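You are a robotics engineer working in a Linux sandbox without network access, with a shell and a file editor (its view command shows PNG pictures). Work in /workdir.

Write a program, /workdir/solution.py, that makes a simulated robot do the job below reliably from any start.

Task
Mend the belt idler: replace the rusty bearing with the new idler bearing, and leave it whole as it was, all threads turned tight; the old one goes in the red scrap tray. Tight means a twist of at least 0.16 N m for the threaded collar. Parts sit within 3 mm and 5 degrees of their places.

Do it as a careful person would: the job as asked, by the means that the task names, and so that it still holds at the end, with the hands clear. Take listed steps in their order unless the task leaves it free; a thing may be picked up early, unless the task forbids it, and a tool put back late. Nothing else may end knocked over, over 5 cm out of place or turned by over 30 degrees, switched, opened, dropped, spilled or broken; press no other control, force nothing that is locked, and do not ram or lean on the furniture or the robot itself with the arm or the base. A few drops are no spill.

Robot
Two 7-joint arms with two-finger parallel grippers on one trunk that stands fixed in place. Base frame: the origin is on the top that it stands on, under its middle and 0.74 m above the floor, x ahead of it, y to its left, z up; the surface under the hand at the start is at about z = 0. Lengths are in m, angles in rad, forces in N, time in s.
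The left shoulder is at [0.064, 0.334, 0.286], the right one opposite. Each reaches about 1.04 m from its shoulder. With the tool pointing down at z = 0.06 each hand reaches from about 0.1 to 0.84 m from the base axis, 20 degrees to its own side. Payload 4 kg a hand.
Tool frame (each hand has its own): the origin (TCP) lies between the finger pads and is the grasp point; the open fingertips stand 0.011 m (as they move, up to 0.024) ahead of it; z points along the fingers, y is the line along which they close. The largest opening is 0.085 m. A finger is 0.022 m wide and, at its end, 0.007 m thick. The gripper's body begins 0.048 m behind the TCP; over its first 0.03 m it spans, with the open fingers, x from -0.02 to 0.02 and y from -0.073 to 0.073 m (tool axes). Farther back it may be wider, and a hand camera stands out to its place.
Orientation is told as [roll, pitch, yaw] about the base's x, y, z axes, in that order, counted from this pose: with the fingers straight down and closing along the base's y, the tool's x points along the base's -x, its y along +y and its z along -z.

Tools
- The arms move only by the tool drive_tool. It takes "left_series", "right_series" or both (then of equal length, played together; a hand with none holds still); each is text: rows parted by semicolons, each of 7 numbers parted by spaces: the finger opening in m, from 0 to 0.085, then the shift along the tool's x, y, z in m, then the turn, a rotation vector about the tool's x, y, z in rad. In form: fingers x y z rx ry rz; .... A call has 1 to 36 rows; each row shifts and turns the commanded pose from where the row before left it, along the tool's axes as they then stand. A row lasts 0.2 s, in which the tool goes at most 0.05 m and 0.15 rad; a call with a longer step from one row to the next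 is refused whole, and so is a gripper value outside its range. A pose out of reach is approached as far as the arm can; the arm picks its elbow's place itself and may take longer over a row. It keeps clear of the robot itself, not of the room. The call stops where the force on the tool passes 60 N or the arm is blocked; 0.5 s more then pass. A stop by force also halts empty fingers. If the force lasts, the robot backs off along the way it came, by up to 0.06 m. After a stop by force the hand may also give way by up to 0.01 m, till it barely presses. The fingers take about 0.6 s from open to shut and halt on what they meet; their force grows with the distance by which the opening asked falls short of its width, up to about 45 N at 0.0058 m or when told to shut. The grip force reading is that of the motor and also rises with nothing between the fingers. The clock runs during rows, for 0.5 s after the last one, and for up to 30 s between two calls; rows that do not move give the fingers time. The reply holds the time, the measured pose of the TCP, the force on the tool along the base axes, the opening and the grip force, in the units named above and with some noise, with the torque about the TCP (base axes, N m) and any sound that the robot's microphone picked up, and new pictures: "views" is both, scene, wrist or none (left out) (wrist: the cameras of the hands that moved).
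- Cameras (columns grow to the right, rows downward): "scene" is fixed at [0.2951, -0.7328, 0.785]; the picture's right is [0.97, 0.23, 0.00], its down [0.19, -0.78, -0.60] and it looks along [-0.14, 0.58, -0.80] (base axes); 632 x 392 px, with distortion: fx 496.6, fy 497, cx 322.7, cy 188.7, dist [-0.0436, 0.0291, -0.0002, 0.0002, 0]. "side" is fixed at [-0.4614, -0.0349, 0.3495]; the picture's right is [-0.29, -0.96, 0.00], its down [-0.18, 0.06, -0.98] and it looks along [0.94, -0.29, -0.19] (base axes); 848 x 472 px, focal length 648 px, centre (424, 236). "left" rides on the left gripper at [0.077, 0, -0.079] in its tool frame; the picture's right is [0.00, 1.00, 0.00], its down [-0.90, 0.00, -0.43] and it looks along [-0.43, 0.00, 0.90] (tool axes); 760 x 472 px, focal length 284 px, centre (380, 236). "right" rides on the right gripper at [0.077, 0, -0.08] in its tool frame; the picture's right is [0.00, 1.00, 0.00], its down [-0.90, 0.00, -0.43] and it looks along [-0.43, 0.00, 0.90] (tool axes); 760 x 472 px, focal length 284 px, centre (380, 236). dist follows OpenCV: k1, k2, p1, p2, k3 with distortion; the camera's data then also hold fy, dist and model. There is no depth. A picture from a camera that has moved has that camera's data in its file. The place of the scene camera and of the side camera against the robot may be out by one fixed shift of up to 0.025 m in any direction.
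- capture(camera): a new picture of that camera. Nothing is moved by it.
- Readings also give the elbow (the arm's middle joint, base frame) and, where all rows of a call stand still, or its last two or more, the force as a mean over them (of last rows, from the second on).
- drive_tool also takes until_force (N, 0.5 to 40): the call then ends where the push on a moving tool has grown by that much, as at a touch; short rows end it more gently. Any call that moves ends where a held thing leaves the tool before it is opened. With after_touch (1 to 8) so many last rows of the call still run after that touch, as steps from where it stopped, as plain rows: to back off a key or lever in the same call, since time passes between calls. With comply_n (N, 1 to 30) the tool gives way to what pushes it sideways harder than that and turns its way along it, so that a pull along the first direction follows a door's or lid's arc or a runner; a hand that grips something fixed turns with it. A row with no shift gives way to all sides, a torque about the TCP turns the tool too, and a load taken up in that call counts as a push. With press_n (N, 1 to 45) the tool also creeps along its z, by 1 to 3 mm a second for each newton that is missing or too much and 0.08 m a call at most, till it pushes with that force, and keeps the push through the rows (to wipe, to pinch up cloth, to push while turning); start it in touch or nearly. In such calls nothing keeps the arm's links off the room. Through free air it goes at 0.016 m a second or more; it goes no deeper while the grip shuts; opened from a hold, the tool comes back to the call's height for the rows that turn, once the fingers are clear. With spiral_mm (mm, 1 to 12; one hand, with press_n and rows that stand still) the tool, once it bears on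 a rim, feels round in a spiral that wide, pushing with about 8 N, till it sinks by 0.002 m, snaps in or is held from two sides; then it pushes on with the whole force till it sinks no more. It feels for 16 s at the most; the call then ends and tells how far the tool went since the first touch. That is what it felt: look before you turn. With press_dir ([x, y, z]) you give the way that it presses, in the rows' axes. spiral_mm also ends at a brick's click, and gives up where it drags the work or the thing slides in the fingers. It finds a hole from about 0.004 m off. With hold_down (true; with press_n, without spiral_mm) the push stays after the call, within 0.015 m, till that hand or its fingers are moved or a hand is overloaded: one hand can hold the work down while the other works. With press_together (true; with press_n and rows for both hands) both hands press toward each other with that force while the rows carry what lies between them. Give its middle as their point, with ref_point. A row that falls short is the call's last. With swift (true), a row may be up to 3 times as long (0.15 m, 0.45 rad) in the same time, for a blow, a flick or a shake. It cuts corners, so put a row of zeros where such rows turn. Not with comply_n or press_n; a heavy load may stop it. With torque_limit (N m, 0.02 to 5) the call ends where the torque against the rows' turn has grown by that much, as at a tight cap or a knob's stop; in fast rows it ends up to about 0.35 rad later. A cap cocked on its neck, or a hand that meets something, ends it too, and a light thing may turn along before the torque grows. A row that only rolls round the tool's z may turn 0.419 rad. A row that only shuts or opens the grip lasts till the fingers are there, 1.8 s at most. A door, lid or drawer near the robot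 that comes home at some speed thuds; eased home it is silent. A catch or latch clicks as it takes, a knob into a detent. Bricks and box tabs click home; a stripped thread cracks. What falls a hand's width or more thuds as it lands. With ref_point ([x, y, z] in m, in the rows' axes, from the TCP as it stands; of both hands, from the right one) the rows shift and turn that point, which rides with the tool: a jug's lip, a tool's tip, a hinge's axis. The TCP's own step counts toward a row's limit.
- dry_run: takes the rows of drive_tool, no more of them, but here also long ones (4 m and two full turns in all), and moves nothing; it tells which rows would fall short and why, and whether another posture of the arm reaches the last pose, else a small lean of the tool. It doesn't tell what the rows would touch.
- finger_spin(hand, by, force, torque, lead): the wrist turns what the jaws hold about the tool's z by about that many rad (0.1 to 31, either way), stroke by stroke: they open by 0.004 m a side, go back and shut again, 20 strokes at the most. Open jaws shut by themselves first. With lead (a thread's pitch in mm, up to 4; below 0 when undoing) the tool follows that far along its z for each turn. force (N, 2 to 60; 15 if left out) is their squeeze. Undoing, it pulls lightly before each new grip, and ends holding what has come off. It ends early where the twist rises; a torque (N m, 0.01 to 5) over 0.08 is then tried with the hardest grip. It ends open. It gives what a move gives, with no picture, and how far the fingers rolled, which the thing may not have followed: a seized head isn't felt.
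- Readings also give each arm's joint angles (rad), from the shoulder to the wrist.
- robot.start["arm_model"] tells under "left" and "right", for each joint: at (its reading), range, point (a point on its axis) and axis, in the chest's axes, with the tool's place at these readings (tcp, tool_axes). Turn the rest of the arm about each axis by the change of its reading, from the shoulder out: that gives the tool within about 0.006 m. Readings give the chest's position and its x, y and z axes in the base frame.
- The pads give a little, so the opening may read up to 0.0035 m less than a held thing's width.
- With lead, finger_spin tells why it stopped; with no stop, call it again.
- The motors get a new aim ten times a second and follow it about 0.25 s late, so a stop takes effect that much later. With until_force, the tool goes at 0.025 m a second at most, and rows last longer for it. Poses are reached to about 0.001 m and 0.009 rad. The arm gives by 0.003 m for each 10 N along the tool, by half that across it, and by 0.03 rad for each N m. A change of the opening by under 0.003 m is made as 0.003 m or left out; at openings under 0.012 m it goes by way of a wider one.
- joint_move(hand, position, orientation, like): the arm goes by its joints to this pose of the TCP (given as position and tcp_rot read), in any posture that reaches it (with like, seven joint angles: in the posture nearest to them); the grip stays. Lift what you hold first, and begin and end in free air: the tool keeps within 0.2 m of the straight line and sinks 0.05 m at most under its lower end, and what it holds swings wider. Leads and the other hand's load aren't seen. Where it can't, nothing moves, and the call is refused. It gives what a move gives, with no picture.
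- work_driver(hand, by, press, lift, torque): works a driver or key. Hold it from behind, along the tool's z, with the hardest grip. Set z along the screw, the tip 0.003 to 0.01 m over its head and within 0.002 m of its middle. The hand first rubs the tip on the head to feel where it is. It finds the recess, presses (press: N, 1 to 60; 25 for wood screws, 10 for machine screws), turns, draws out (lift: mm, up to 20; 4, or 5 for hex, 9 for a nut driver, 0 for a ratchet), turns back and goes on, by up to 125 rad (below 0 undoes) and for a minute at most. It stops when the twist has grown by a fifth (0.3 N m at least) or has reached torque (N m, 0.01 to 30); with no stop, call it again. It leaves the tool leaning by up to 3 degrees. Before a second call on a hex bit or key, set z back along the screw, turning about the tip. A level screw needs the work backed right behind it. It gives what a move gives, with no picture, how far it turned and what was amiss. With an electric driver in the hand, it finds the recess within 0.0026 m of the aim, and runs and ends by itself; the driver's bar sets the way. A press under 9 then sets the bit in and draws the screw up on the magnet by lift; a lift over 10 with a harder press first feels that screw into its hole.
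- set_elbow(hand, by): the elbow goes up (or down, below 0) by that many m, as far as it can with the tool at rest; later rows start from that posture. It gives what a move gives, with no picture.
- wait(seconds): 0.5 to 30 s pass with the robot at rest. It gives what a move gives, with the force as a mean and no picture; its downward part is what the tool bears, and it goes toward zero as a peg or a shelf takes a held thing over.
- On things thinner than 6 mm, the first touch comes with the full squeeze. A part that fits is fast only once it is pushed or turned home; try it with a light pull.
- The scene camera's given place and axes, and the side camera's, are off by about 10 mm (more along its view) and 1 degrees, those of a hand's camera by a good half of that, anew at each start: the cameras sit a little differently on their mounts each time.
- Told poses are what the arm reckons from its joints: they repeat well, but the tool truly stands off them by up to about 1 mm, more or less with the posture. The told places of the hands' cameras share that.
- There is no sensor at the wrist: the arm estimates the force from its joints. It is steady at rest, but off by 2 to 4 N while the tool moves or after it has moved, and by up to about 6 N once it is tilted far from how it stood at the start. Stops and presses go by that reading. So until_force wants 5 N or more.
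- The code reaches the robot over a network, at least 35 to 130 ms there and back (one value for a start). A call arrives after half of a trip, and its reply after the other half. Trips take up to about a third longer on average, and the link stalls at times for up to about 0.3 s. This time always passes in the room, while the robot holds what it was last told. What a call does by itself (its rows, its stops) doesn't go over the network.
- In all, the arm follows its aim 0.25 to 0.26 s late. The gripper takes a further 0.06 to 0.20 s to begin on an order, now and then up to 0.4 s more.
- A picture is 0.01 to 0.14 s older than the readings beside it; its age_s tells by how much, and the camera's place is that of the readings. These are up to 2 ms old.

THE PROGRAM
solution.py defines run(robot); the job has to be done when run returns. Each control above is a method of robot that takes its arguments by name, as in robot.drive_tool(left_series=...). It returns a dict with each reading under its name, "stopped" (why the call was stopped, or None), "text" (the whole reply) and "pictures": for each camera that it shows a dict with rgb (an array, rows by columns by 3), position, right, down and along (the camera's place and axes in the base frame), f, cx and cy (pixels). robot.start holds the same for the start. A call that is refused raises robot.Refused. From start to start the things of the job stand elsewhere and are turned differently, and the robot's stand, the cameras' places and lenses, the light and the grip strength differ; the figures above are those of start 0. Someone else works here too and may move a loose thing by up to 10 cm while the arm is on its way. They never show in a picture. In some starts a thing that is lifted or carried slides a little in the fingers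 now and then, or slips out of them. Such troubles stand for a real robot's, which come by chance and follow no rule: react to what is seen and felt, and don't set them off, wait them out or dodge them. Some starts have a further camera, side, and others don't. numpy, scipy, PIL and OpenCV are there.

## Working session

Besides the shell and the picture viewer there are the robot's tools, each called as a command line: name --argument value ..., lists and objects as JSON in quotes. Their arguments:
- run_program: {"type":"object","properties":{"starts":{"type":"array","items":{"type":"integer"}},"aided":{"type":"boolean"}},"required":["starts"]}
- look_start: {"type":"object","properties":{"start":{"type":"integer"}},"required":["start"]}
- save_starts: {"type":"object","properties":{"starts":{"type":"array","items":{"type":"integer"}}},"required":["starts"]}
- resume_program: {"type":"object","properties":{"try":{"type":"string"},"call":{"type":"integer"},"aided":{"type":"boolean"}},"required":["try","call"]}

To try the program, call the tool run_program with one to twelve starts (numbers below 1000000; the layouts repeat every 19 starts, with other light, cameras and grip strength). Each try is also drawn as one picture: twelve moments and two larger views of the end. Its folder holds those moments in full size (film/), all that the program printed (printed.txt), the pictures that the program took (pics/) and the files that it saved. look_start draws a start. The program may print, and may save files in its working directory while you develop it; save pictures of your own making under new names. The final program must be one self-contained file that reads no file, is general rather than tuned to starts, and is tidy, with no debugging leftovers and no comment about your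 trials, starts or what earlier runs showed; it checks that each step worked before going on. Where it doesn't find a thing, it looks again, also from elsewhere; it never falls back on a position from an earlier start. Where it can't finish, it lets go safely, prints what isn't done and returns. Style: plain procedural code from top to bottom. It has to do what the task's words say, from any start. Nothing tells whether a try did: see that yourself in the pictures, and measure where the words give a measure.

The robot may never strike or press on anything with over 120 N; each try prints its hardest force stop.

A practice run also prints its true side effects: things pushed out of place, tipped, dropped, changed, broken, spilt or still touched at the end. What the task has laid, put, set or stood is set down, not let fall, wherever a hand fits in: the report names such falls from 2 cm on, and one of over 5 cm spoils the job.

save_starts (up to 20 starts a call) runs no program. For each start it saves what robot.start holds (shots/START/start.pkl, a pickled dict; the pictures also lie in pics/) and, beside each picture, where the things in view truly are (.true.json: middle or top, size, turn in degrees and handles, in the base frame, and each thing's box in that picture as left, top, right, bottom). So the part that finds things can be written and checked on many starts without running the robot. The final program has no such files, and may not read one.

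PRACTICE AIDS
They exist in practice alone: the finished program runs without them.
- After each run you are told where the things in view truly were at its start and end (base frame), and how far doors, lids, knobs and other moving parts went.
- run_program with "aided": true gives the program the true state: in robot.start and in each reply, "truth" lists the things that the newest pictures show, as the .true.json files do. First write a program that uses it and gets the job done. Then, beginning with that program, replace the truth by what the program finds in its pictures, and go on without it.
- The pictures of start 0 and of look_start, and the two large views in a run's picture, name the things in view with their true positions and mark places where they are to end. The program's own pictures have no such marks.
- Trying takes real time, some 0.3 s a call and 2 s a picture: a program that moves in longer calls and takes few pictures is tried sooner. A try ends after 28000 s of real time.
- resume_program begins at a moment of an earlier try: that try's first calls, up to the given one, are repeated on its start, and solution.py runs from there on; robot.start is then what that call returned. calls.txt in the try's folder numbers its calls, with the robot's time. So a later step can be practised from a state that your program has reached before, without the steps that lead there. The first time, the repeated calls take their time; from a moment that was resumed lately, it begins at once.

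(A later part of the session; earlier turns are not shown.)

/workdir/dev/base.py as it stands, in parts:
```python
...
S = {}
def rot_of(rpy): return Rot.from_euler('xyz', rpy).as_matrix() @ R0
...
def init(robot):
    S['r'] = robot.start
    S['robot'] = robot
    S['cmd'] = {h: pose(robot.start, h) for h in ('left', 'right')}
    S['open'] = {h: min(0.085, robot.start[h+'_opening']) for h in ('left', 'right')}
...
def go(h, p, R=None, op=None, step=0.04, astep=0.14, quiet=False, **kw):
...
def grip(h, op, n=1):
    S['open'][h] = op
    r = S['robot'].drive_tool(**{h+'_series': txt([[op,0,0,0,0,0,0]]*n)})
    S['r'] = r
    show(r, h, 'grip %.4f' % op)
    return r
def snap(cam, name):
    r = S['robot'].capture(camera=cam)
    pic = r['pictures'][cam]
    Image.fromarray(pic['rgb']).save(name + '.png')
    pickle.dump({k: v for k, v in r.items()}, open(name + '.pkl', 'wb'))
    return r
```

View /workdir/view/a.png

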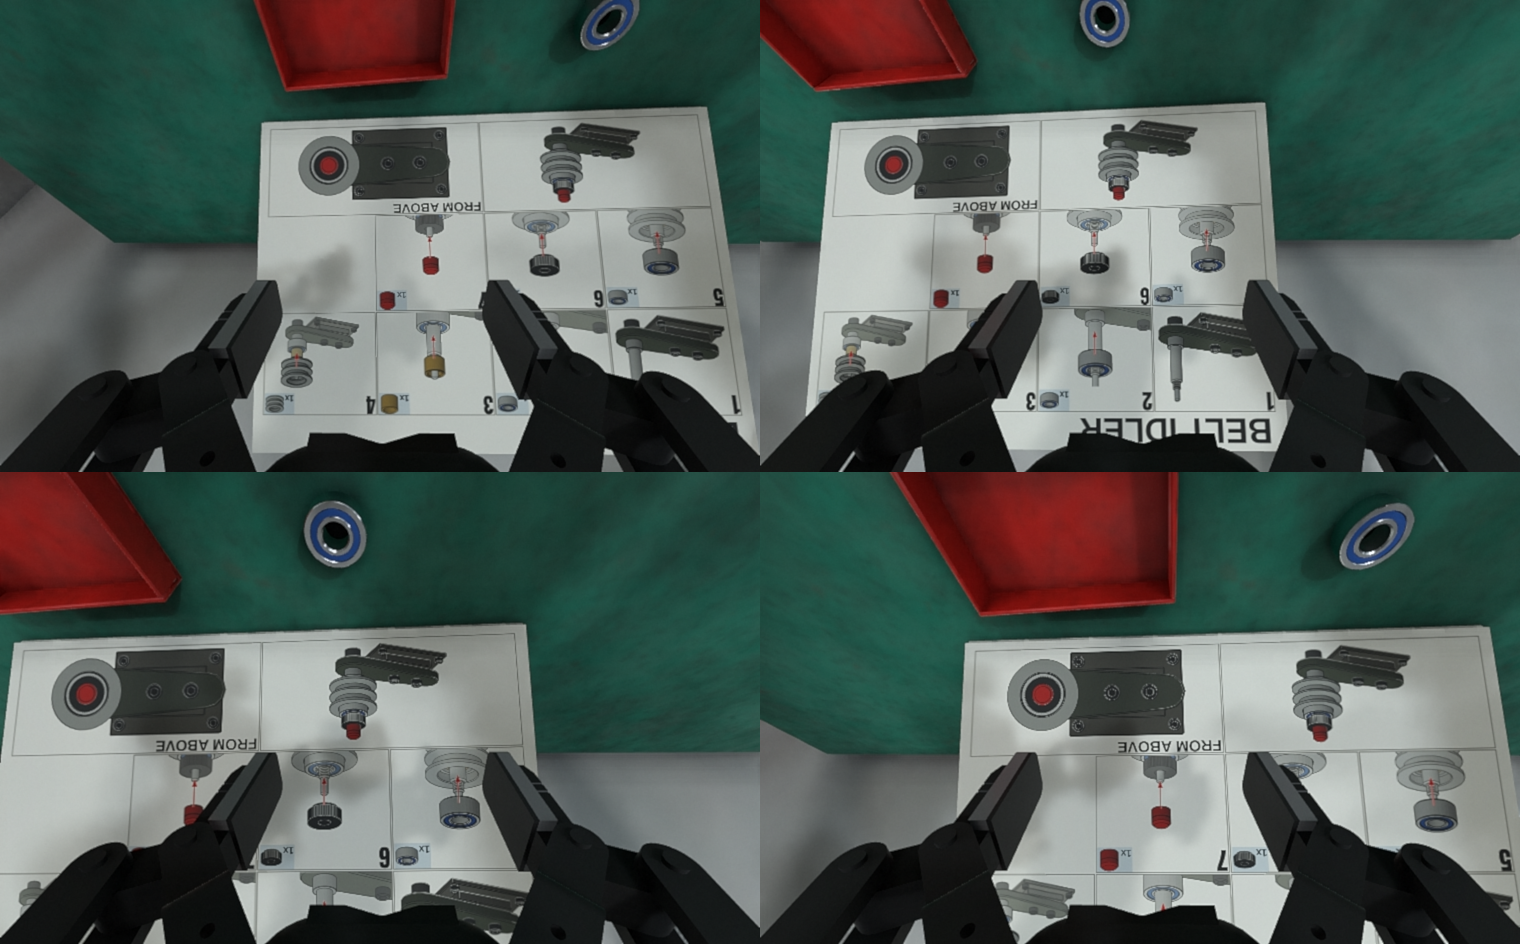

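View /workdir/view/b.png

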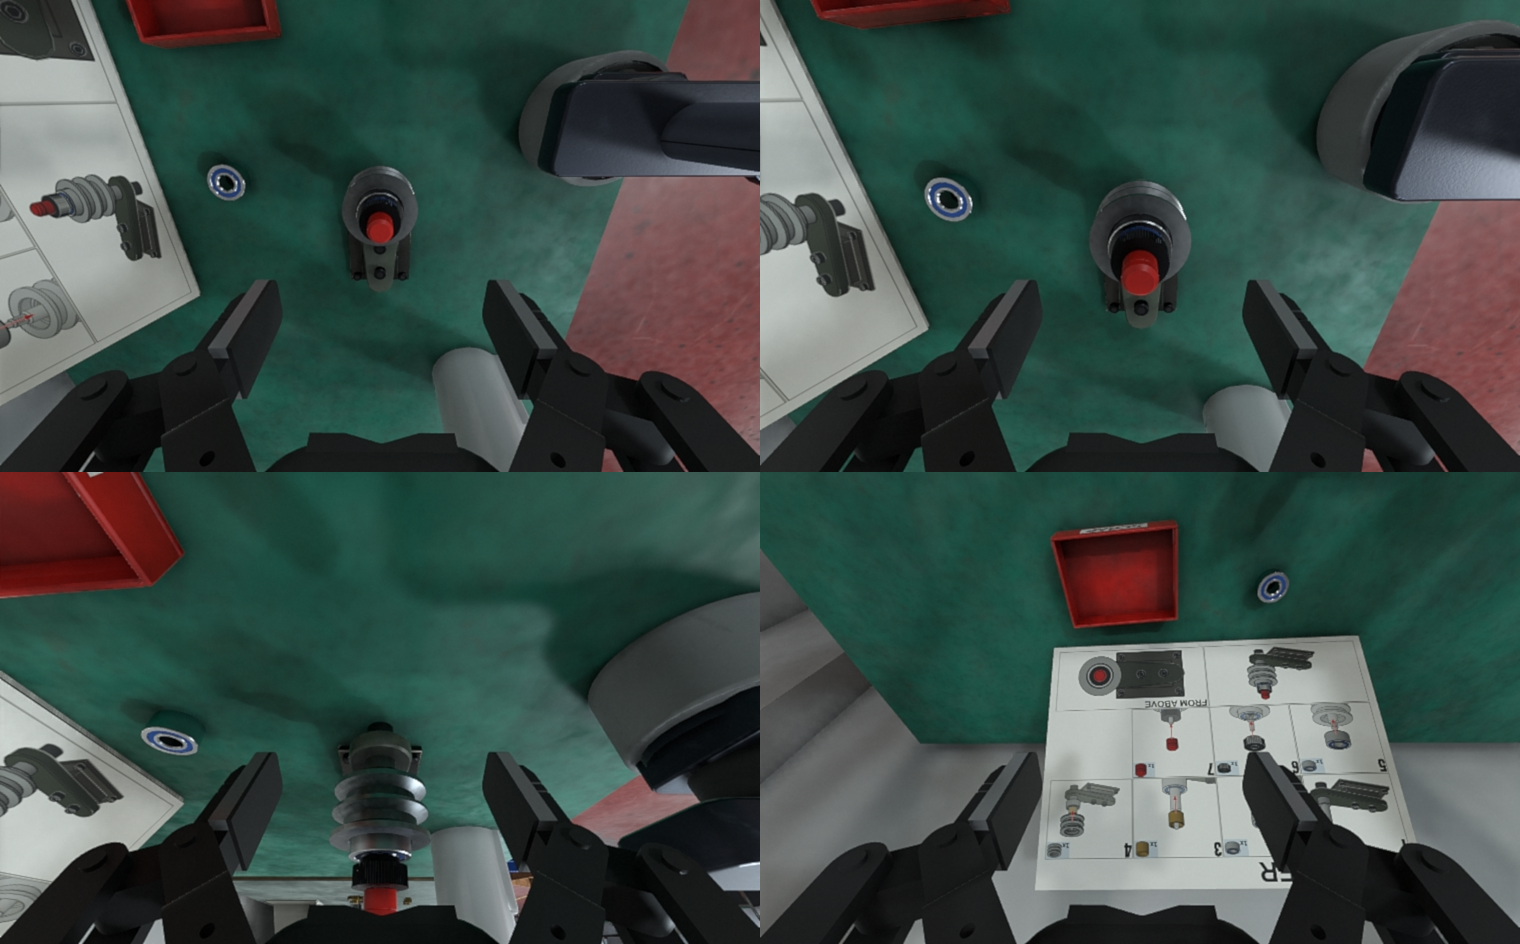

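View /workdir/view/a.png

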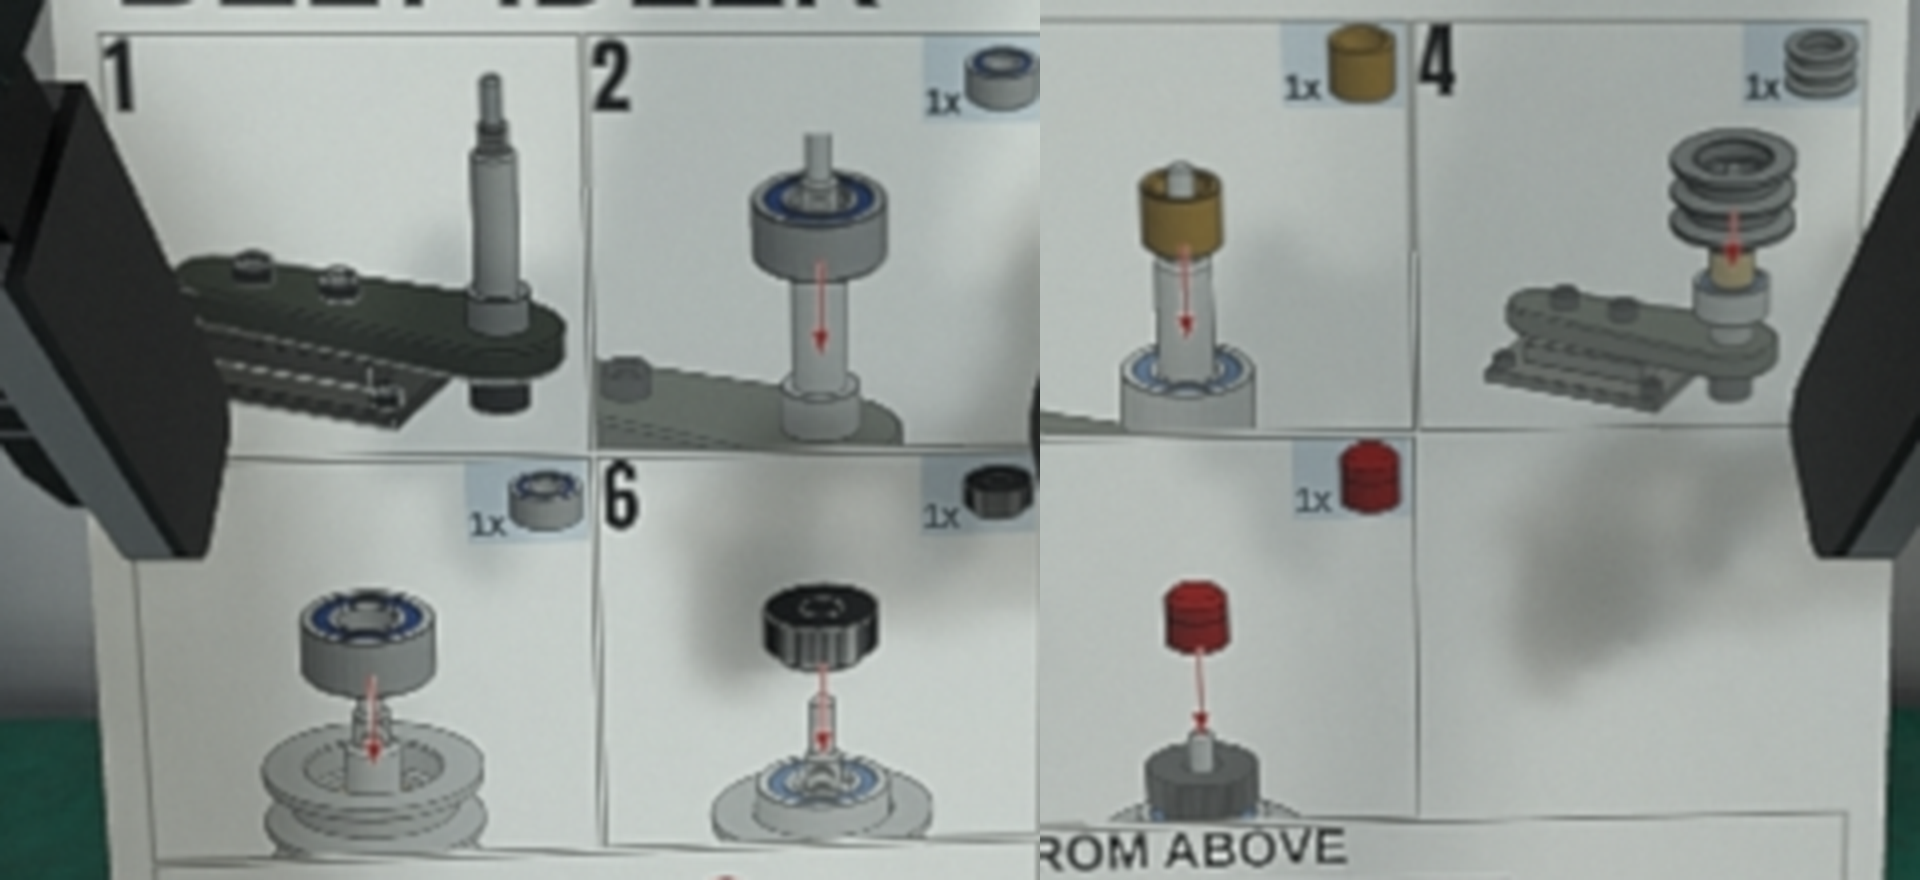

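```bash
cd /workdir; cat >> dev/base.py <<'EOF'
def truth(r=None):
    r = r or S['r']
    for t in r.get('truth', []):
        if t['name'] not in ('leaflet', 'red scrap tray', 'scrap tray'):
            print('     ', t['name'], t.get('centre'), t['size'], t['yaw'], t.get('tilt'))
def show(r, h, tag=''):
    print(tag, 't', r['clock'], 'p', r[h+'_position'], 'rot', r[h+'_tcp_rot'], 'F', r[h+'_wrist_force'], 'T', r[h+'_wrist_torque'], 'op', r[h+'_opening'], r[h+'_gripper_force'], 'stop', r['stopped'], [l for l in r['text'].split('\n') if not l.startswith(('left', 'right', 'chest', 'clock'))])
EOF
cat > dev/e2.py <<'EOF'
def run(robot):
    init(robot)
    h='right'
    R=rot_of([0,0,1.2])
    X,Y=0.18,0.06
    go(h,[0.25,-0.05,0.22],R)
    # fingertip height
    for op in (0.085,0.06,0.035,0.017):
        go(h,[0.25,0.0,0.035],R,op=op)
        go(h,[0.25,0.0,0.0],R,step=0.002,until_force=6)
        go(h,[0.25,0.0,0.035],R)
    go(h,[0.25,0.0,0.17],R,op=0.04)
    go(h,[X,Y,0.17],R)
    go(h,[X,Y,0.13],R); go(h,[X,Y,0.13],R)
    snap(h,'a0')
    grip(h,0.012)
    snap(h,'a1')
    for i in range(8):
        go(h,[X,Y,0.13+0.002*(i+1)],R)
    go(h,[X,Y,0.17],R)
    truth(snap(h,'a2'))
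    go(h,[0.26,0.14,0.17],R)
    go(h,[0.26,0.14,0.035],R)
    go(h,[0.26,0.14,0.01],R,step=0.002,until_force=6)
    grip(h,0.035)
    go(h,[0.26,0.14,0.17],R,op=0.05)
    go(h,[X,Y,0.15],R)
    truth(snap(h,'a3'))
    go(h,[X,Y,0.115],R); go(h,[X,Y,0.115],R)
    snap(h,'a4')
EOF
cat dev/base.py dev/e2.py > solution.py
```

```text
(no output)
```

run_program --starts '[10]' --aided true

```text
start 10: the program ran to its end; ended at 41 s after 40 calls; force stops 2, the hardest at 84 N; side effects: none; picture: runs/004_start10/film.png
truly, at the start (base frame, m): idler bearing middle [0.328, 0.054, 0.008], turned 138.0 degrees; idler pulley middle [0.18, 0.06, 0.064], turned -90.0 degrees; idler bearing middle [0.18, 0.06, 0.08], turned -90.0 degrees; threaded collar middle [0.18, 0.06, 0.095], turned -90.0 degrees; grease cap middle [0.18, 0.06, 0.111], turned -90.0 degrees; red scrap tray top [0.316, -0.126, 0.004], turned -86.0 degrees; leaflet middle [0.501, -0.013, 0.133], turned -88.0 degrees; scrap tray middle [0.316, -0.126, 0.014], turned -86.0 degrees
truly, at the end (base frame, m): idler bearing middle [0.328, 0.054, 0.008], turned 138.0 degrees; idler pulley middle [0.18, 0.06, 0.064], turned -89.0 degrees; idler bearing middle [0.18, 0.06, 0.08], turned -89.0 degrees; threaded collar middle [0.18, 0.06, 0.095], turned -90.0 degrees; grease cap middle [0.259, 0.141, 0.008], turned -90.0 degrees; red scrap tray top [0.316, -0.126, 0.004], turned -86.0 degrees; scrap tray middle [0.316, -0.126, 0.014], turned -86.0 degrees; leaflet middle [0.501, -0.013, 0.133], turned -88.0 degrees
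0.328, 0.054, 0.008] [0.035, 0.035, 0.016] 138.0 0
      idler pulley [0.18, 0.06, 0.064] [0.058, 0.058, 0.032] -89.0 1
      idler bearing [0.18, 0.06, 0.08] [0.035, 0.035, 0.016] -89.0 1
      threaded collar [0.18, 0.06, 0.095] [0.03, 0.03, 0.014] -90.0 0
      grease cap [0.18, 0.061, 0.146] [0.017, 0.017, 0.015] -91.0 1
go [0.26 0.14 0.17] t 30.5 p [0.2601, 0.1412, 0.1692] rot [0.0, 0.0, 1.204] F [-0.6, 1.5, 0.0] T [-0.51, -0.4, -0.4] op 0.0169 18.1 stop None ['stops so far: 2, the hardest at 84 N']
go [0.26  0.14  0.035] t 32.1 p [0.2584, 0.139, 0.0349] rot [-0.002, -0.001, 1.204] F [-0.5, 1.0, -0.2] T [-0.32, -0.33, -0.05] op 0.0169 18.0 stop None ['stops so far: 2, the hardest at 84 N']
go [0.26 0.14 0.01] t 33.6 p [0.2595, 0.1399, 0.0316] rot [0.003, -0.004, 1.197] F [-1.1, 0.1, 0.1] T [-0.33, -0.27, -0.14] op 0.0169 17.8 stop stopped in row 5 (right hand): the force on the tool changed by as much as was asked; the commanded pose now lies on the row's line, as far along as the tool got ['stops so far: 2, the hardest at 84 N', "stopped in row 5 (right hand): the force on the tool changed by as much as was asked; the commanded pose now lies on the row's line, as far along as the tool got"]
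grip 0.0350 t 34.6 p [0.2594, 0.1399, 0.0315] rot [0.005, -0.004, 1.197] F [-1.5, 0.3, -0.7] T [-0.35, -0.3, -0.21] op 0.0348 0.1 stop None ['stops so far: 2, the hardest at 84 N']
go [0.26 0.14 0.17] t 36.7 p [0.2602, 0.14, 0.1691] rot [-0.002, 0.004, 1.199] F [0.5, 0.4, 0.2] T [-0.32, -0.17, -0.05] op 0.0499 0.2 stop None ['stops so far: 2, the hardest at 84 N']
go [0.18 0.06 0.15] t 38.6 p [0.1804, 0.0603, 0.1503] rot [0.003, -0.002, 1.197] F [0.1, 1.8, -0.1] T [-0.3, -0.24, -0.14] op 0.0499 0.0 stop None ['stops so far: 2, the hardest at 84 N']
      idler bearing [0.328, 0.054, 0.008] [0.035, 0.035, 0.016] 138.0 0
      idler pulley [0.18, 0.06, 0.064] [0.058, 0.058, 0.032] -89.0 1
      idler bearing [0.18, 0.06, 0.08] [0.035, 0.035, 0.016] -89.0 1
      threaded collar [0.18, 0.06, 0.095] [0.03, 0.03, 0.014] -90.0 0
      grease cap [0.259, 0.141, 0.008] [0.017, 0.017, 0.015] -90.0 0
go [0.18  0.06  0.115] t 39.7 p [0.1796, 0.06, 0.1151] rot [-0.005, 0.002, 1.206] F [0.2, 1.9, 1.7] T [-0.44, -0.15, -0.27] op 0.0499 0.1 stop None ['stops so far: 2, the hardest at 84 N']
go [0.18  0.06  0.115] t 40.5 p [0.1795, 0.0598, 0.1154] rot [0.004, -0.004, 1.197] F [0.4, 1.3, 0.8] T [-0.31, -0.17, -0.32] op 0.0499 0.1 stop None ['stops so far: 2, the hardest at 84 N']
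```

```bash
cd /workdir; cat runs/004*/printed.txt | head -20; tail -1 runs/004*/calls.txt
```

```text
go [ 0.25 -0.05  0.22] t 2.4 p [0.2494, -0.0502, 0.2203] rot [-0.002, 0.005, 1.201] F [0.5, -0.9, 0.8] T [0.05, -0.07, -0.22] op 0.0853 0.0 stop None []
go [0.25  0.    0.035] t 4.0 p [0.2507, 0.0014, 0.043] rot [0.033, -0.016, 1.204] F [1.0, -5.4, 20.4] T [0.52, 1.01, 0.15] op 0.0853 0.5 stop None []
go [0.25 0.   0.  ] t 5.2 p [0.2504, 0.0022, 0.0418] rot [0.053, -0.028, 1.208] F [0.8, -2.2, 1.0] T [0.19, -0.23, -0.33] op 0.0853 0.0 stop stopped in row 3 (right hand): the force on the tool changed by as much as was asked; the commanded pose now lies on the row's line, as far along as the tool got ["stopped in row 3 (right hand): the force on the tool changed by as much as was asked; the commanded pose now lies on the row's line, as far along as the tool got"]
go [0.25  0.    0.035] t 6.0 p [0.2512, 0.0011, 0.0432] rot [0.028, -0.016, 1.206] F [1.5, -3.8, 19.5] T [0.36, 1.14, 0.2] op 0.0855 0.9 stop None []
go [0.25  0.    0.035] t 7.2 p [0.2422, 0.0066, 0.0491] rot [0.045, -0.03, 1.231] F [-14.4, -4.2, 51.9] T [1.53, 2.01, 0.49] op 0.0653 21.5 stop None []
go [0.25 0.   0.  ] t 8.4 p [0.2425, 0.0066, 0.0483] rot [0.051, -0.04, 1.229] F [-0.3, 1.0, -0.5] T [-0.24, -0.24, -0.13] op 0.0705 3.5 stop stopped in row 3 (right hand): the force on the tool passed its limit at 64 N (the readings are from after the stop); the commanded pose is now the measured one ['stops so far: 1, the hardest at 64 N', 'stopped in row 3 (right hand): the force on the tool passed its limit at 64 N (the readings are from after the stop); the commanded pose is now the measured one']
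go [0.25  0.    0.035] t 9.2 p [0.2432, 0.006, 0.0497] rot [0.04, -0.024, 1.229] F [-13.9, -2.4, 36.9] T [0.77, 1.16, 0.35] op 0.064 16.2 stop None ['stops so far: 1, the hardest at 64 N']
go [0.25  0.    0.035] t 10.1 p [0.2424, 0.0058, 0.0491] rot [0.067, -0.037, 1.236] F [3.5, -3.1, -0.8] T [0.01, 0.22, -0.23] op 0.0549 0.2 stop stopped in row 1 (right hand): the force on the tool passed its limit at 84 N (the readings are from after the stop); the commanded pose is now the measured one ['stops so far: 2, the hardest at 84 N', 'stopped in row 1 (right hand): the force on the tool passed its limit at 84 N (the readings are from after the stop); the commanded pose is now the measured one']
go [0.25 0.   0.  ] t 11.1 p [0.242, 0.0058, 0.0495] rot [0.046, -0.028, 1.229] F [-0.1, 1.2, 0.1] T [-0.31, -0.31, -0.22] op 0.0348 0.0 stop stopped in row 2 (right hand): the force on the tool changed by as much as was asked; the commanded pose now lies on the row's line, as far along as the tool got ['stops so far: 2, the hardest at 84 N', "stopped in row 2 (right hand): the force on the tool changed by as much as was asked; the commanded pose now lies on the row's line, as far along as the tool got"]
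go [0.25  0.    0.035] t 11.8 p [0.2498, 0.0013, 0.0354] rot [-0.002, -0.002, 1.199] F [0.1, 0.5, -1.1] T [-0.32, -0.23, -0.05] op 0.0348 0.1 stop None ['stops so far: 2, the hardest at 84 N']
go [0.25  0.    0.035] t 13.1 p [0.25, -0.0001, 0.0356] rot [-0.002, -0.002, 1.199] F [0.4, 0.1, -0.4] T [-0.24, -0.07, -0.03] op 0.0169 0.0 stop None ['stops so far: 2, the hardest at 84 N']
go [0.25 0.   0.  ] t 15.2 p [0.2504, -0.0008, 0.0247] rot [-0.002, -0.002, 1.199] F [0.3, 0.3, 2.7] T [-0.37, -0.23, -0.01] op 0.0169 0.0 stop stopped in row 7 (right hand): the force on the tool changed by as much as was asked; the commanded pose now lies on the row's line, as far along as the tool got ['stops so far: 2, the hardest at 84 N', "stopped in row 7 (right hand): the force on the tool changed by as much as was asked; the commanded pose now lies on the row's line, as far along as the tool got"]
go [0.25  0.    0.035] t 15.9 p [0.2502, 0.0003, 0.0348] rot [0.002, 0.007, 1.199] F [0.3, 0.3, -1.2] T [-0.49, -0.21, -0.39] op 0.0169 0.1 stop None ['stops so far: 2, the hardest at 84 N']
go [0.25 0.   0.17] t 17.3 p [0.2492, -0.0006, 0.1707] rot [-0.002, -0.002, 1.201] F [-0.3, -0.5, -1.2] T [-0.17, -0.29, -0.06] op 0.0395 0.1 stop None ['stops so far: 2, the hardest at 84 N']
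go [0.18 0.06 0.17] t 18.5 p [0.1797, 0.0609, 0.1689] rot [-0.004, 0.002, 1.199] F [0.1, -0.2, -0.7] T [-0.26, -0.16, -0.16] op 0.0395 0.1 stop None ['stops so far: 2, the hardest at 84 N']
go [0.18 0.06 0.13] t 19.4 p [0.1805, 0.0594, 0.1305] rot [0.007, -0.003, 1.199] F [0.3, 0.3, -1.0] T [-0.29, -0.17, -0.17] op 0.0395 0.0 stop None ['stops so far: 2, the hardest at 84 N']
go [0.18 0.06 0.13] t 20.2 p [0.1802, 0.0605, 0.1306] rot [-0.001, 0.0, 1.199] F [-0.9, 0.5, -0.9] T [-0.22, -0.48, -0.23] op 0.0395 0.0 stop None ['stops so far: 2, the hardest at 84 N']
grip 0.0120 t 21.7 p [0.1807, 0.0603, 0.1304] rot [-0.003, 0.0, 1.199] F [1.8, 0.3, -0.8] T [-0.33, -0.51, -0.17] op 0.0169 19.8 stop None ['stops so far: 2, the hardest at 84 N']
go [0.18  0.06  0.132] t 22.8 p [0.1807, 0.0602, 0.1305] rot [-0.003, -0.002, 1.197] F [3.1, 1.7, -3.4] T [-0.29, -0.53, -0.15] op 0.0169 19.3 stop None ['stops so far: 2, the hardest at 84 N']
go [0.18  0.06  0.134] t 23.5 p [0.1806, 0.0598, 0.1308] rot [0.005, 0.002, 1.206] F [5.4, 4.4, -11.5] T [-0.18, -0.42, -0.17] op 0.0169 18.9 stop None ['stops so far: 2, the hardest at 84 N']
40 40.6 s capture
```

```bash
cd /workdir; sed -n 19,28p runs/004*/printed.txt | cut -c1-160; cat > dev/mont.py <<'EOF'
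import sys
from PIL import Image
# usage: mont.py out cols scale crop(l,t,r,b or -) files...
out, cols, scale, crop = sys.argv[1], int(sys.argv[2]), float(sys.argv[3]), sys.argv[4]
ims = [Image.open(f).convert('RGB') for f in sys.argv[5:]]
if crop != '-': ims = [im.crop(tuple(int(v) for v in crop.split(','))) for im in ims]
ims = [im.resize((int(im.width*scale), int(im.height*scale)), Image.LANCZOS) for im in ims]
W = max(i.width for i in ims); H = max(i.height for i in ims)
M = Image.new('RGB', (W*cols, H*((len(ims)+cols-1)//cols)))
for i, im in enumerate(ims): M.paste(im, ((i % cols)*W, (i//cols)*H))
M.save(out)
EOF
cd runs/004*/; python3 ../../dev/mont.py ../../view/a.png 3 2 240,140,520,400 a0.png a1.png a2.png a3.png a4.png
```

```text
go [0.18  0.06  0.132] t 22.8 p [0.1807, 0.0602, 0.1305] rot [-0.003, -0.002, 1.197] F [3.1, 1.7, -3.4] T [-0.29, -0.53, -0.15] op 0.0169 19.3 stop None ['stops
go [0.18  0.06  0.134] t 23.5 p [0.1806, 0.0598, 0.1308] rot [0.005, 0.002, 1.206] F [5.4, 4.4, -11.5] T [-0.18, -0.42, -0.17] op 0.0169 18.9 stop None ['stops 
go [0.18  0.06  0.136] t 24.3 p [0.1795, 0.0593, 0.1399] rot [-0.003, 0.002, 1.204] F [5.5, -0.1, -1.3] T [-0.47, -0.3, -0.37] op 0.0169 18.8 stop None ['heard:
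go [0.18  0.06  0.138] t 25.1 p [0.1797, 0.059, 0.139] rot [-0.002, 0.002, 1.194] F [3.6, -3.7, 1.4] T [-0.36, -0.41, -0.32] op 0.0169 18.7 stop None ['stops so
go [0.18 0.06 0.14] t 25.9 p [0.18, 0.0592, 0.1387] rot [0.002, 0.005, 1.201] F [3.8, -5.1, 0.0] T [-0.44, -0.32, -0.42] op 0.0169 18.3 stop None ['stops so far
go [0.18  0.06  0.142] t 26.7 p [0.1799, 0.0596, 0.1409] rot [0.0, 0.003, 1.199] F [2.5, -5.4, -4.0] T [-0.36, -0.44, -0.4] op 0.0169 18.3 stop None ['stops so 
go [0.18  0.06  0.144] t 27.5 p [0.1785, 0.0624, 0.1454] rot [0.005, -0.016, 1.202] F [0.0, -0.2, 0.3] T [-0.2, -0.14, -0.25] op 0.0169 17.8 stop None ['stops s
go [0.18  0.06  0.146] t 28.3 p [0.1805, 0.0602, 0.1461] rot [-0.005, 0.002, 1.203] F [0.6, 1.0, 0.0] T [-0.4, -0.24, -0.05] op 0.0169 17.4 stop None ['stops so
go [0.18 0.06 0.17] t 29.1 p [0.1797, 0.0602, 0.1705] rot [-0.002, 0.003, 1.194] F [0.7, 0.8, 1.0] T [-0.29, -0.08, -0.18] op 0.0169 18.1 stop None ['stops so f
      idler bearing [0.328, 0.054, 0.008] [0.035, 0.035, 0.016] 138.0 0
```

View /workdir/view/a.png

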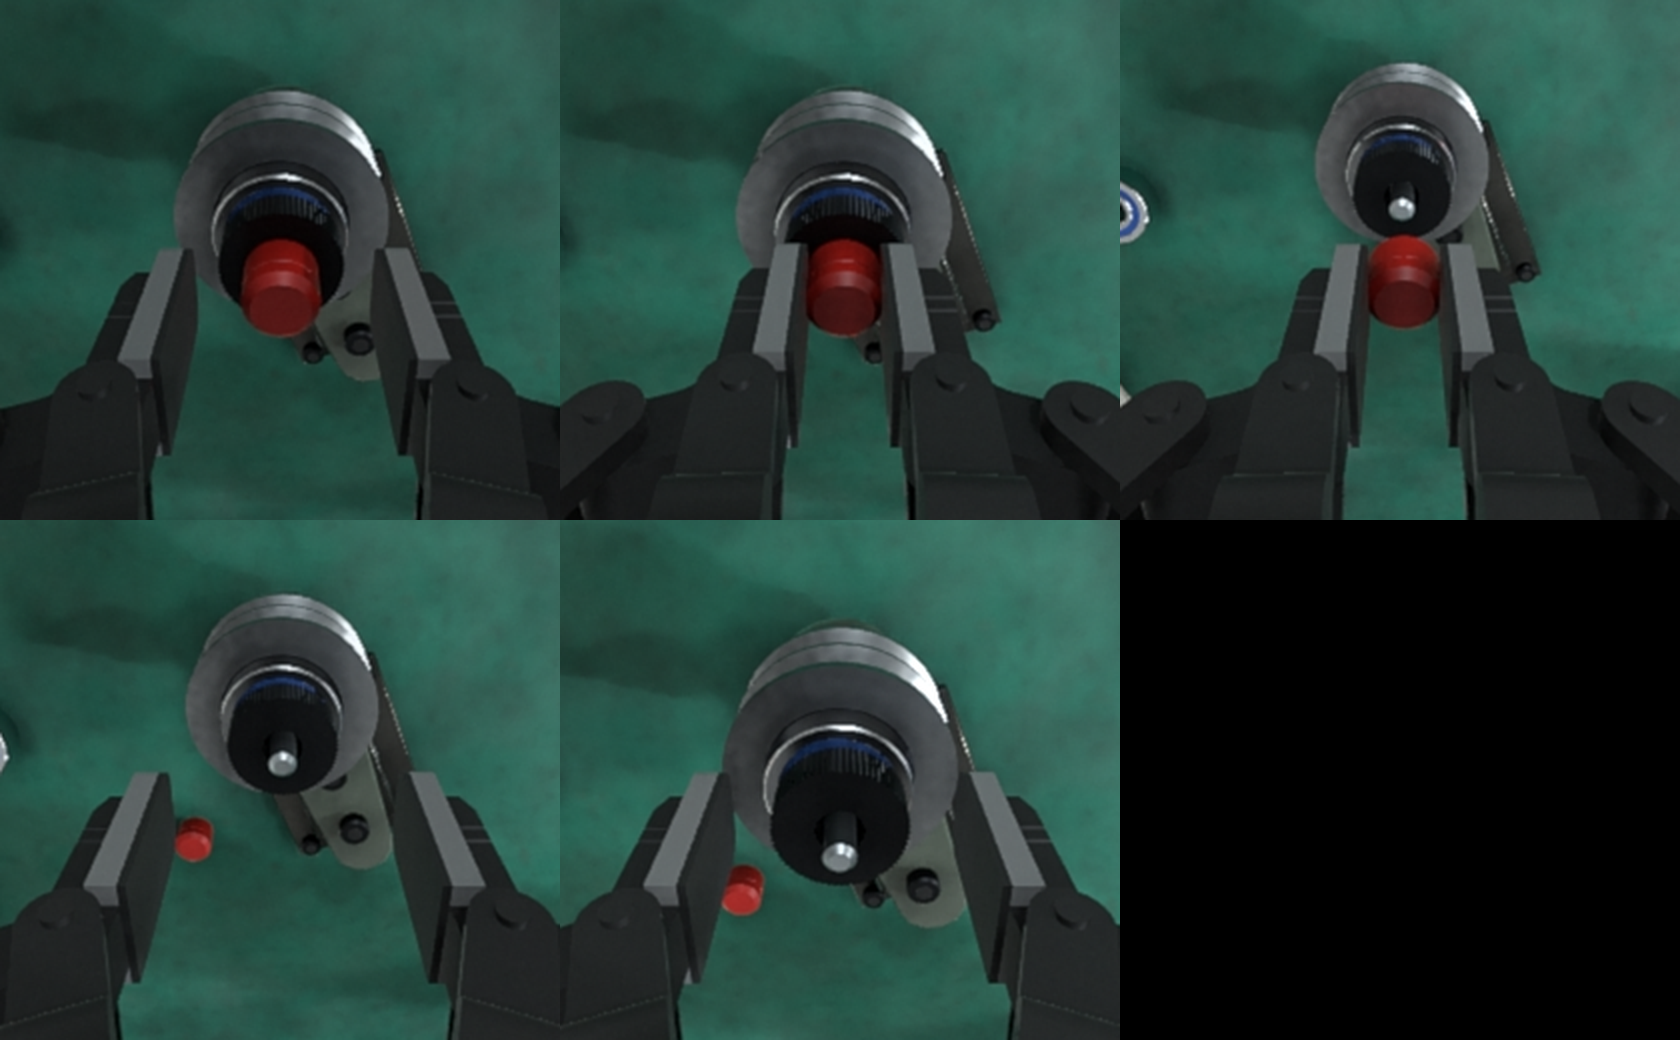

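```bash
cd /workdir; grep -o "heard:[^']*" runs/004*/printed.txt; cat > dev/e3.py <<'EOF'
def run(robot):
    init(robot)
    h='right'
    R=rot_of([0,0,1.2])
    X,Y=0.18,0.06
    go(h,[X,Y,0.1145],R,op=0.042)
    for i in range(4):
        r=robot.finger_spin(hand=h,by=-6.3,force=40,lead=-1.5,torque=1.0); S['r']=r
        show(r,h,'spin'); print(r['right_joint angles'], {k:v for k,v in r.items() if not k.startswith(('left','right','chest','clock','text','truth'))})
        truth(snap(h,'b%d'%i))
        if r[h+'_opening']<0.032: break
EOF
cat dev/base.py dev/e3.py > solution.py
```

```text
heard: pop
```

resume_program --try "runs/004_start10" --call 39 --aided true

```text
start 10: the program ran to its end; ended at 193 s after 9 calls; force stops 2, the hardest at 84 N; side effects: none; picture: runs/005_start10/film.png
truly, at the start (base frame, m): idler bearing middle [0.328, 0.054, 0.008], turned 138.0 degrees; idler pulley middle [0.18, 0.06, 0.064], turned -90.0 degrees; idler bearing middle [0.18, 0.06, 0.08], turned -90.0 degrees; threaded collar middle [0.18, 0.06, 0.095], turned -90.0 degrees; grease cap middle [0.18, 0.06, 0.111], turned -90.0 degrees; red scrap tray top [0.316, -0.126, 0.004], turned -86.0 degrees; leaflet middle [0.501, -0.013, 0.133], turned -88.0 degrees; scrap tray middle [0.316, -0.126, 0.014], turned -86.0 degrees
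truly, at the end (base frame, m): idler bearing middle [0.328, 0.054, 0.008], turned 138.0 degrees; idler pulley middle [0.18, 0.06, 0.064], turned -89.0 degrees; idler bearing middle [0.18, 0.06, 0.08], turned -89.0 degrees; threaded collar middle [0.18, 0.06, 0.101], turned -98.0 degrees; grease cap middle [0.259, 0.141, 0.008], turned -90.0 degrees; red scrap tray top [0.316, -0.126, 0.004], turned -86.0 degrees; scrap tray middle [0.316, -0.126, 0.014], turned -86.0 degrees; leaflet middle [0.501, -0.013, 0.133], turned -88.0 degrees
.008] [0.035, 0.035, 0.016] 138.0 0
      idler pulley [0.18, 0.06, 0.064] [0.058, 0.058, 0.032] -89.0 1
      idler bearing [0.18, 0.06, 0.08] [0.035, 0.035, 0.016] -89.0 1
      threaded collar [0.18, 0.06, 0.097] [0.03, 0.03, 0.014] -101.0 0
      grease cap [0.259, 0.141, 0.008] [0.017, 0.017, 0.015] -90.0 0
spin t 117.6 p [0.1806, 0.0601, 0.1179] rot [-0.009, 0.002, 1.243] F [-0.9, 0.5, -0.6] T [-0.15, -0.3, -0.3] op 0.0445 0.0 stop None ['stops so far: 2, the hardest at 84 N', 'fingers rolled: -6.301', 'strokes: 3']
[0.6, 0.764, -1.07, 1.888, 0.813, 1.007, 2.346] {'stopped': None, 'stops so far': '2, the hardest at 84 N', 'fingers rolled': -6.301, 'strokes': 3, 'pictures': {}}
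      idler bearing [0.328, 0.054, 0.008] [0.035, 0.035, 0.016] 138.0 0
      idler pulley [0.18, 0.06, 0.064] [0.058, 0.058, 0.032] -89.0 1
      idler bearing [0.18, 0.06, 0.08] [0.035, 0.035, 0.016] -89.0 1
      threaded collar [0.18, 0.06, 0.098] [0.03, 0.03, 0.014] -99.0 0
      grease cap [0.259, 0.141, 0.008] [0.017, 0.017, 0.015] -90.0 0
spin t 155.5 p [0.1802, 0.0596, 0.1196] rot [-0.009, -0.007, 1.265] F [-0.3, 0.6, 0.3] T [-0.25, -0.4, -0.34] op 0.0445 0.0 stop None ['stops so far: 2, the hardest at 84 N', 'fingers rolled: -6.301', 'strokes: 3']
[0.581, 0.775, -1.103, 1.895, 0.838, 1.018, 2.344] {'stopped': None, 'stops so far': '2, the hardest at 84 N', 'fingers rolled': -6.301, 'strokes': 3, 'pictures': {}}
      idler bearing [0.328, 0.054, 0.008] [0.035, 0.035, 0.016] 138.0 0
      idler pulley [0.18, 0.06, 0.064] [0.058, 0.058, 0.032] -89.0 1
      idler bearing [0.18, 0.06, 0.08] [0.035, 0.035, 0.016] -89.0 1
      threaded collar [0.18, 0.06, 0.1] [0.03, 0.03, 0.014] -98.0 0
      grease cap [0.259, 0.141, 0.008] [0.017, 0.017, 0.015] -90.0 0
spin t 193.3 p [0.1807, 0.0602, 0.1216] rot [0.001, -0.012, 1.281] F [0.2, 0.7, -0.3] T [-0.44, -0.21, -0.13] op 0.0445 0.0 stop None ['stops so far: 2, the hardest at 84 N', 'fingers rolled: -6.301', 'strokes: 3']
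[0.562, 0.78, -1.127, 1.897, 0.845, 1.021, 2.356] {'stopped': None, 'stops so far': '2, the hardest at 84 N', 'fingers rolled': -6.301, 'strokes': 3, 'pictures': {}}
      idler bearing [0.328, 0.054, 0.008] [0.035, 0.035, 0.016] 138.0 0
      idler pulley [0.18, 0.06, 0.064] [0.058, 0.058, 0.032] -89.0 1
      idler bearing [0.18, 0.06, 0.08] [0.035, 0.035, 0.016] -89.0 1
      threaded collar [0.18, 0.06, 0.101] [0.03, 0.03, 0.014] -98.0 0
      grease cap [0.259, 0.141, 0.008] [0.017, 0.017, 0.015] -90.0 0
```

```bash
cd /workdir; cat runs/005*/calls.txt | tail -10; head -3 runs/005*/printed.txt | cut -c1-300; cat > dev/e4.py <<'EOF'
def run(robot):
    init(robot)
    h='right'
    R=rot_of([0,0,1.2])
    X,Y=0.18,0.06
    for i in range(4):
        r=robot.finger_spin(hand=h,by=-6.3,force=40,lead=-1.5,torque=1.0); S['r']=r
        show(r,h,'spin'); print(r['right_joint angles'], {k:v for k,v in r.items() if not k.startswith(('left','right','chest','clock','text','truth'))})
        truth(snap(h,'b%d'%i))
        if r[h+'_opening']<0.032: break
EOF
cat dev/base.py dev/e4.py > solution.py
```

```text
39 40.5 s drive_tool
40 41.8 s drive_tool
41 80.0 s finger_spin
42 80.0 s capture
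43 117.6 s finger_spin
44 117.7 s capture
45 155.5 s finger_spin
46 155.6 s capture
47 193.3 s finger_spin
48 193.3 s capture
go [0.18   0.06   0.1145] t 41.8 p [0.1803, 0.0605, 0.1152] rot [0.003, -0.004, 1.197] F [0.3, 1.3, 0.9] T [-0.5, -0.13, -0.36] op 0.0421 0.1 stop None ['stops so far: 2, the hardest at 84 N']
spin t 80.0 p [0.1806, 0.0603, 0.1166] rot [-0.007, 0.003, 1.223] F [0.7, 0.0, -0.3] T [-0.28, -0.11, -0.28] op 0.0445 0.0 stop None ['stops so far: 2, the hardest at 84 N', 'fingers rolled: -6.301', 'strokes: 3']
[0.623, 0.738, -1.016, 1.888, 0.771, 0.976, 2.365] {'stopped': None, 'stops so far': '2, the hardest at 84 N', 'fingers rolled': -6.301, 'strokes': 3, 'pictures': {}}
```

resume_program --try "runs/005_start10" --call 47 --aided true

```text
start 10: the program ran to its end; ended at 213 s after 2 calls; force stops 0; side effects: id nut is still touched; picture: runs/006_start10/film.png
truly, at the start (base frame, m): idler bearing middle [0.328, 0.054, 0.008], turned 138.0 degrees; idler pulley middle [0.18, 0.06, 0.064], turned -90.0 degrees; idler bearing middle [0.18, 0.06, 0.08], turned -90.0 degrees; threaded collar middle [0.18, 0.06, 0.095], turned -90.0 degrees; grease cap middle [0.18, 0.06, 0.111], turned -90.0 degrees; red scrap tray top [0.316, -0.126, 0.004], turned -86.0 degrees; leaflet middle [0.501, -0.013, 0.133], turned -88.0 degrees; scrap tray middle [0.316, -0.126, 0.014], turned -86.0 degrees
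truly, at the end (base frame, m): idler bearing middle [0.328, 0.054, 0.008], turned 138.0 degrees; idler pulley middle [0.18, 0.06, 0.064], turned -89.0 degrees; idler bearing middle [0.18, 0.06, 0.08], turned -89.0 degrees; threaded collar middle [0.18, 0.06, 0.107], turned 123.0 degrees; grease cap middle [0.259, 0.141, 0.008], turned -90.0 degrees; red scrap tray top [0.316, -0.126, 0.004], turned -86.0 degrees; scrap tray middle [0.316, -0.126, 0.014], turned -86.0 degrees; leaflet middle [0.501, -0.013, 0.133], turned -88.0 degrees
spin t 213.3 p [0.1813, 0.0592, 0.1274] rot [-0.005, -0.01, 1.979] F [0.1, 1.0, -0.7] T [-0.29, -0.3, -0.19] op 0.0296 43.7 stop it has come off its thread and is still held ['stops so far: 2, the hardest at 84 N', 'fingers rolled: -3.84', 'strokes: 2', 'stopped: it has come off its thread and is still held']
[0.506, 0.881, -1.292, 1.89, 0.953, 1.148, 2.957] {'stopped': 'it has come off its thread and is still held', 'stops so far': '2, the hardest at 84 N', 'fingers rolled': -3.84, 'strokes': 2, 'pictures': {}}
      idler bearing [0.328, 0.054, 0.008] [0.035, 0.035, 0.016] 138.0 0
      idler pulley [0.18, 0.06, 0.064] [0.058, 0.058, 0.032] -89.0 1
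      idler bearing [0.18, 0.06, 0.08] [0.035, 0.035, 0.016] -89.0 1
      threaded collar [0.18, 0.06, 0.107] [0.03, 0.03, 0.014] 123.0 1
      grease cap [0.259, 0.141, 0.008] [0.017, 0.017, 0.015] -90.0 0
```

```bash
cd /workdir; ls runs dev; tail -3 runs/006*/calls.txt; cat > dev/e5.py <<'EOF'
def park(h,xy,z,op,R):
    go(h,[*xy,0.165],R,quiet=True)
    go(h,[*xy,z+0.005],R,quiet=True)
    go(h,[*xy,z-0.01],R,step=0.002,until_force=6)
    grip(h,op)
    go(h,[*xy,0.165],R,quiet=True)
def take(h,z,op,R,name):
    X,Y=0.18,0.06
    go(h,[X,Y,0.165],R,op=op,quiet=True)
    truth(snap(h,name+'_0'))
    go(h,[X,Y,z+0.01],R,quiet=True)
    go(h,[X,Y,z],R,step=0.004,until_force=10)
    snap(h,name+'_1')
    grip(h,0.0)
    go(h,[X,Y,z+0.004],R,step=0.002)
    go(h,[X,Y,z+0.01],R,step=0.002)
    go(h,[X,Y,0.165],R,step=0.02)
    truth(snap(h,name+'_2'))
def run(robot):
    init(robot)
    h='right'
    S['open'][h]=0.0
    R=rot_of([0,0,1.2])
    X,Y=0.18,0.06
    go(h,[X,Y,0.165],None,step=0.01)
    go(h,[X,Y,0.165],R)
    truth(snap(h,'col_2'))
    park(h,[0.31,0.19],0.026,0.045,R)
    take(h,0.1055,0.05,R,'brg')
    park(h,[0.33,0.12],0.033,0.05,R)
    take(h,0.074,0.075,R,'pul')
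    park(h,[0.16,-0.07],0.026,0.075,R)
    take(h,0.083,0.04,R,'spa')
    park(h,[0.28,-0.015],0.027,0.035,R)
    take(h,0.069,0.05,R,'rus')
    park(h,[0.316,-0.126],0.033,0.05,R)
    truth(snap(h,'tray'))
    go(h,[X,Y,0.165],R,op=0.085)
    truth(snap(h,'bare'))
    go(h,[X,Y+0.02,0.15],rot_of([0,0,1.57]))
    go(h,[X,Y-0.05,0.12],rot_of([0,0,1.57]))
    truth(snap(h,'bare2'))
    go(h,[X,Y-0.05,0.165],R)
EOF
cat dev/base.py dev/e5.py > solution.py
```

```text
dev:
base.py
e1.py
e2.py
e3.py
e4.py
mont.py

runs:
002_start10
003_start10
004_start10
005_start10
006_start10
47 193.3 s finger_spin
48 213.3 s finger_spin
49 213.4 s capture
```

resume_program --try "runs/006_start10" --call 48 --aided true

```text
start 10: the program ran to its end; ended at 304 s after 75 calls; force stops 0; side effects: none; picture: runs/007_start10/film.png
truly, at the start (base frame, m): idler bearing middle [0.328, 0.054, 0.008], turned 138.0 degrees; idler pulley middle [0.18, 0.06, 0.064], turned -90.0 degrees; idler bearing middle [0.18, 0.06, 0.08], turned -90.0 degrees; threaded collar middle [0.18, 0.06, 0.095], turned -90.0 degrees; grease cap middle [0.18, 0.06, 0.111], turned -90.0 degrees; red scrap tray top [0.316, -0.126, 0.004], turned -86.0 degrees; leaflet middle [0.501, -0.013, 0.133], turned -88.0 degrees; scrap tray middle [0.316, -0.126, 0.014], turned -86.0 degrees
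truly, at the end (base frame, m): 
9] T [-0.09, -0.26, -0.1] op 0.0348 0.1 stop None ['stops so far: 2, the hardest at 84 N']
go [0.18  0.06  0.069] t 282.9 p [0.1799, 0.0603, 0.0688] rot [0.0, -0.005, 1.203] F [-0.8, 1.5, -0.8] T [-0.65, -0.56, -0.06] op 0.0497 0.0 stop None ['stops so far: 2, the hardest at 84 N']
grip 0.0000 t 284.8 p [0.1806, 0.06, 0.0694] rot [-0.002, -0.005, 1.203] F [0.1, 1.3, -0.6] T [-0.57, -0.39, 0.02] op 0.0348 44.0 stop None ['stops so far: 2, the hardest at 84 N']
go [0.18  0.06  0.073] t 285.8 p [0.1806, 0.0601, 0.0694] rot [-0.002, 0.0, 1.201] F [2.3, 3.9, -8.8] T [-0.31, -0.48, 0.06] op 0.0348 43.5 stop None ['stops so far: 2, the hardest at 84 N']
go [0.18  0.06  0.079] t 287.4 p [0.1803, 0.0589, 0.0727] rot [0.009, 0.006, 1.192] F [2.7, 5.8, -23.9] T [-0.11, -0.39, -0.26] op 0.0348 43.5 stop None ['stops so far: 2, the hardest at 84 N']
go [0.18  0.06  0.165] t 289.7 p [0.178, 0.0605, 0.1741] rot [-0.002, -0.003, 1.201] F [-0.9, 0.7, -1.8] T [-0.39, -0.56, -0.22] op 0.0348 43.5 stop None ['stops so far: 2, the hardest at 84 N']
go [ 0.316 -0.126  0.023] t 294.3 p [0.3151, -0.1257, 0.0369] rot [0.002, 0.002, 1.201] F [0.1, 0.8, 0.1] T [-0.45, -0.12, -0.27] op 0.0348 44.4 stop stopped in row 2 (right hand): the force on the tool changed by as much as was asked; the commanded pose now lies on the row's line, as far along as the tool got ['stops so far: 2, the hardest at 84 N', "stopped in row 2 (right hand): the force on the tool changed by as much as was asked; the commanded pose now lies on the row's line, as far along as the tool got"]
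grip 0.0500 t 295.3 p [0.3159, -0.1264, 0.0368] rot [0.002, 0.002, 1.201] F [-0.1, 2.1, 0.3] T [-0.69, -0.1, -0.23] op 0.0499 0.1 stop None ['stops so far: 2, the hardest at 84 N']
go [0.18  0.06  0.165] t 299.5 p [0.1808, 0.0594, 0.1666] rot [0.002, 0.0, 1.201] F [-1.0, -0.9, 0.2] T [-0.15, -0.32, -0.19] op 0.0848 0.0 stop None ['stops so far: 2, the hardest at 84 N']
go [0.18 0.08 0.15] t 301.0 p [0.1801, 0.0798, 0.1496] rot [0.0, -0.002, 1.571] F [-2.2, -0.1, -1.1] T [-0.23, -0.58, -0.22] op 0.0848 0.1 stop None ['stops so far: 2, the hardest at 84 N']
go [0.18 0.01 0.12] t 302.8 p [0.1801, 0.011, 0.12] rot [-0.004, 0.0, 1.569] F [-0.4, 0.8, 0.1] T [-0.39, -0.14, -0.13] op 0.0848 0.0 stop None ['stops so far: 2, the hardest at 84 N']
go [0.18  0.01  0.165] t 304.4 p [0.1792, 0.0108, 0.1651] rot [-0.002, 0.0, 1.197] F [-0.3, 1.6, 0.4] T [-0.39, -0.46, -0.08] op 0.0848 0.1 stop None ['stops so far: 2, the hardest at 84 N']
```

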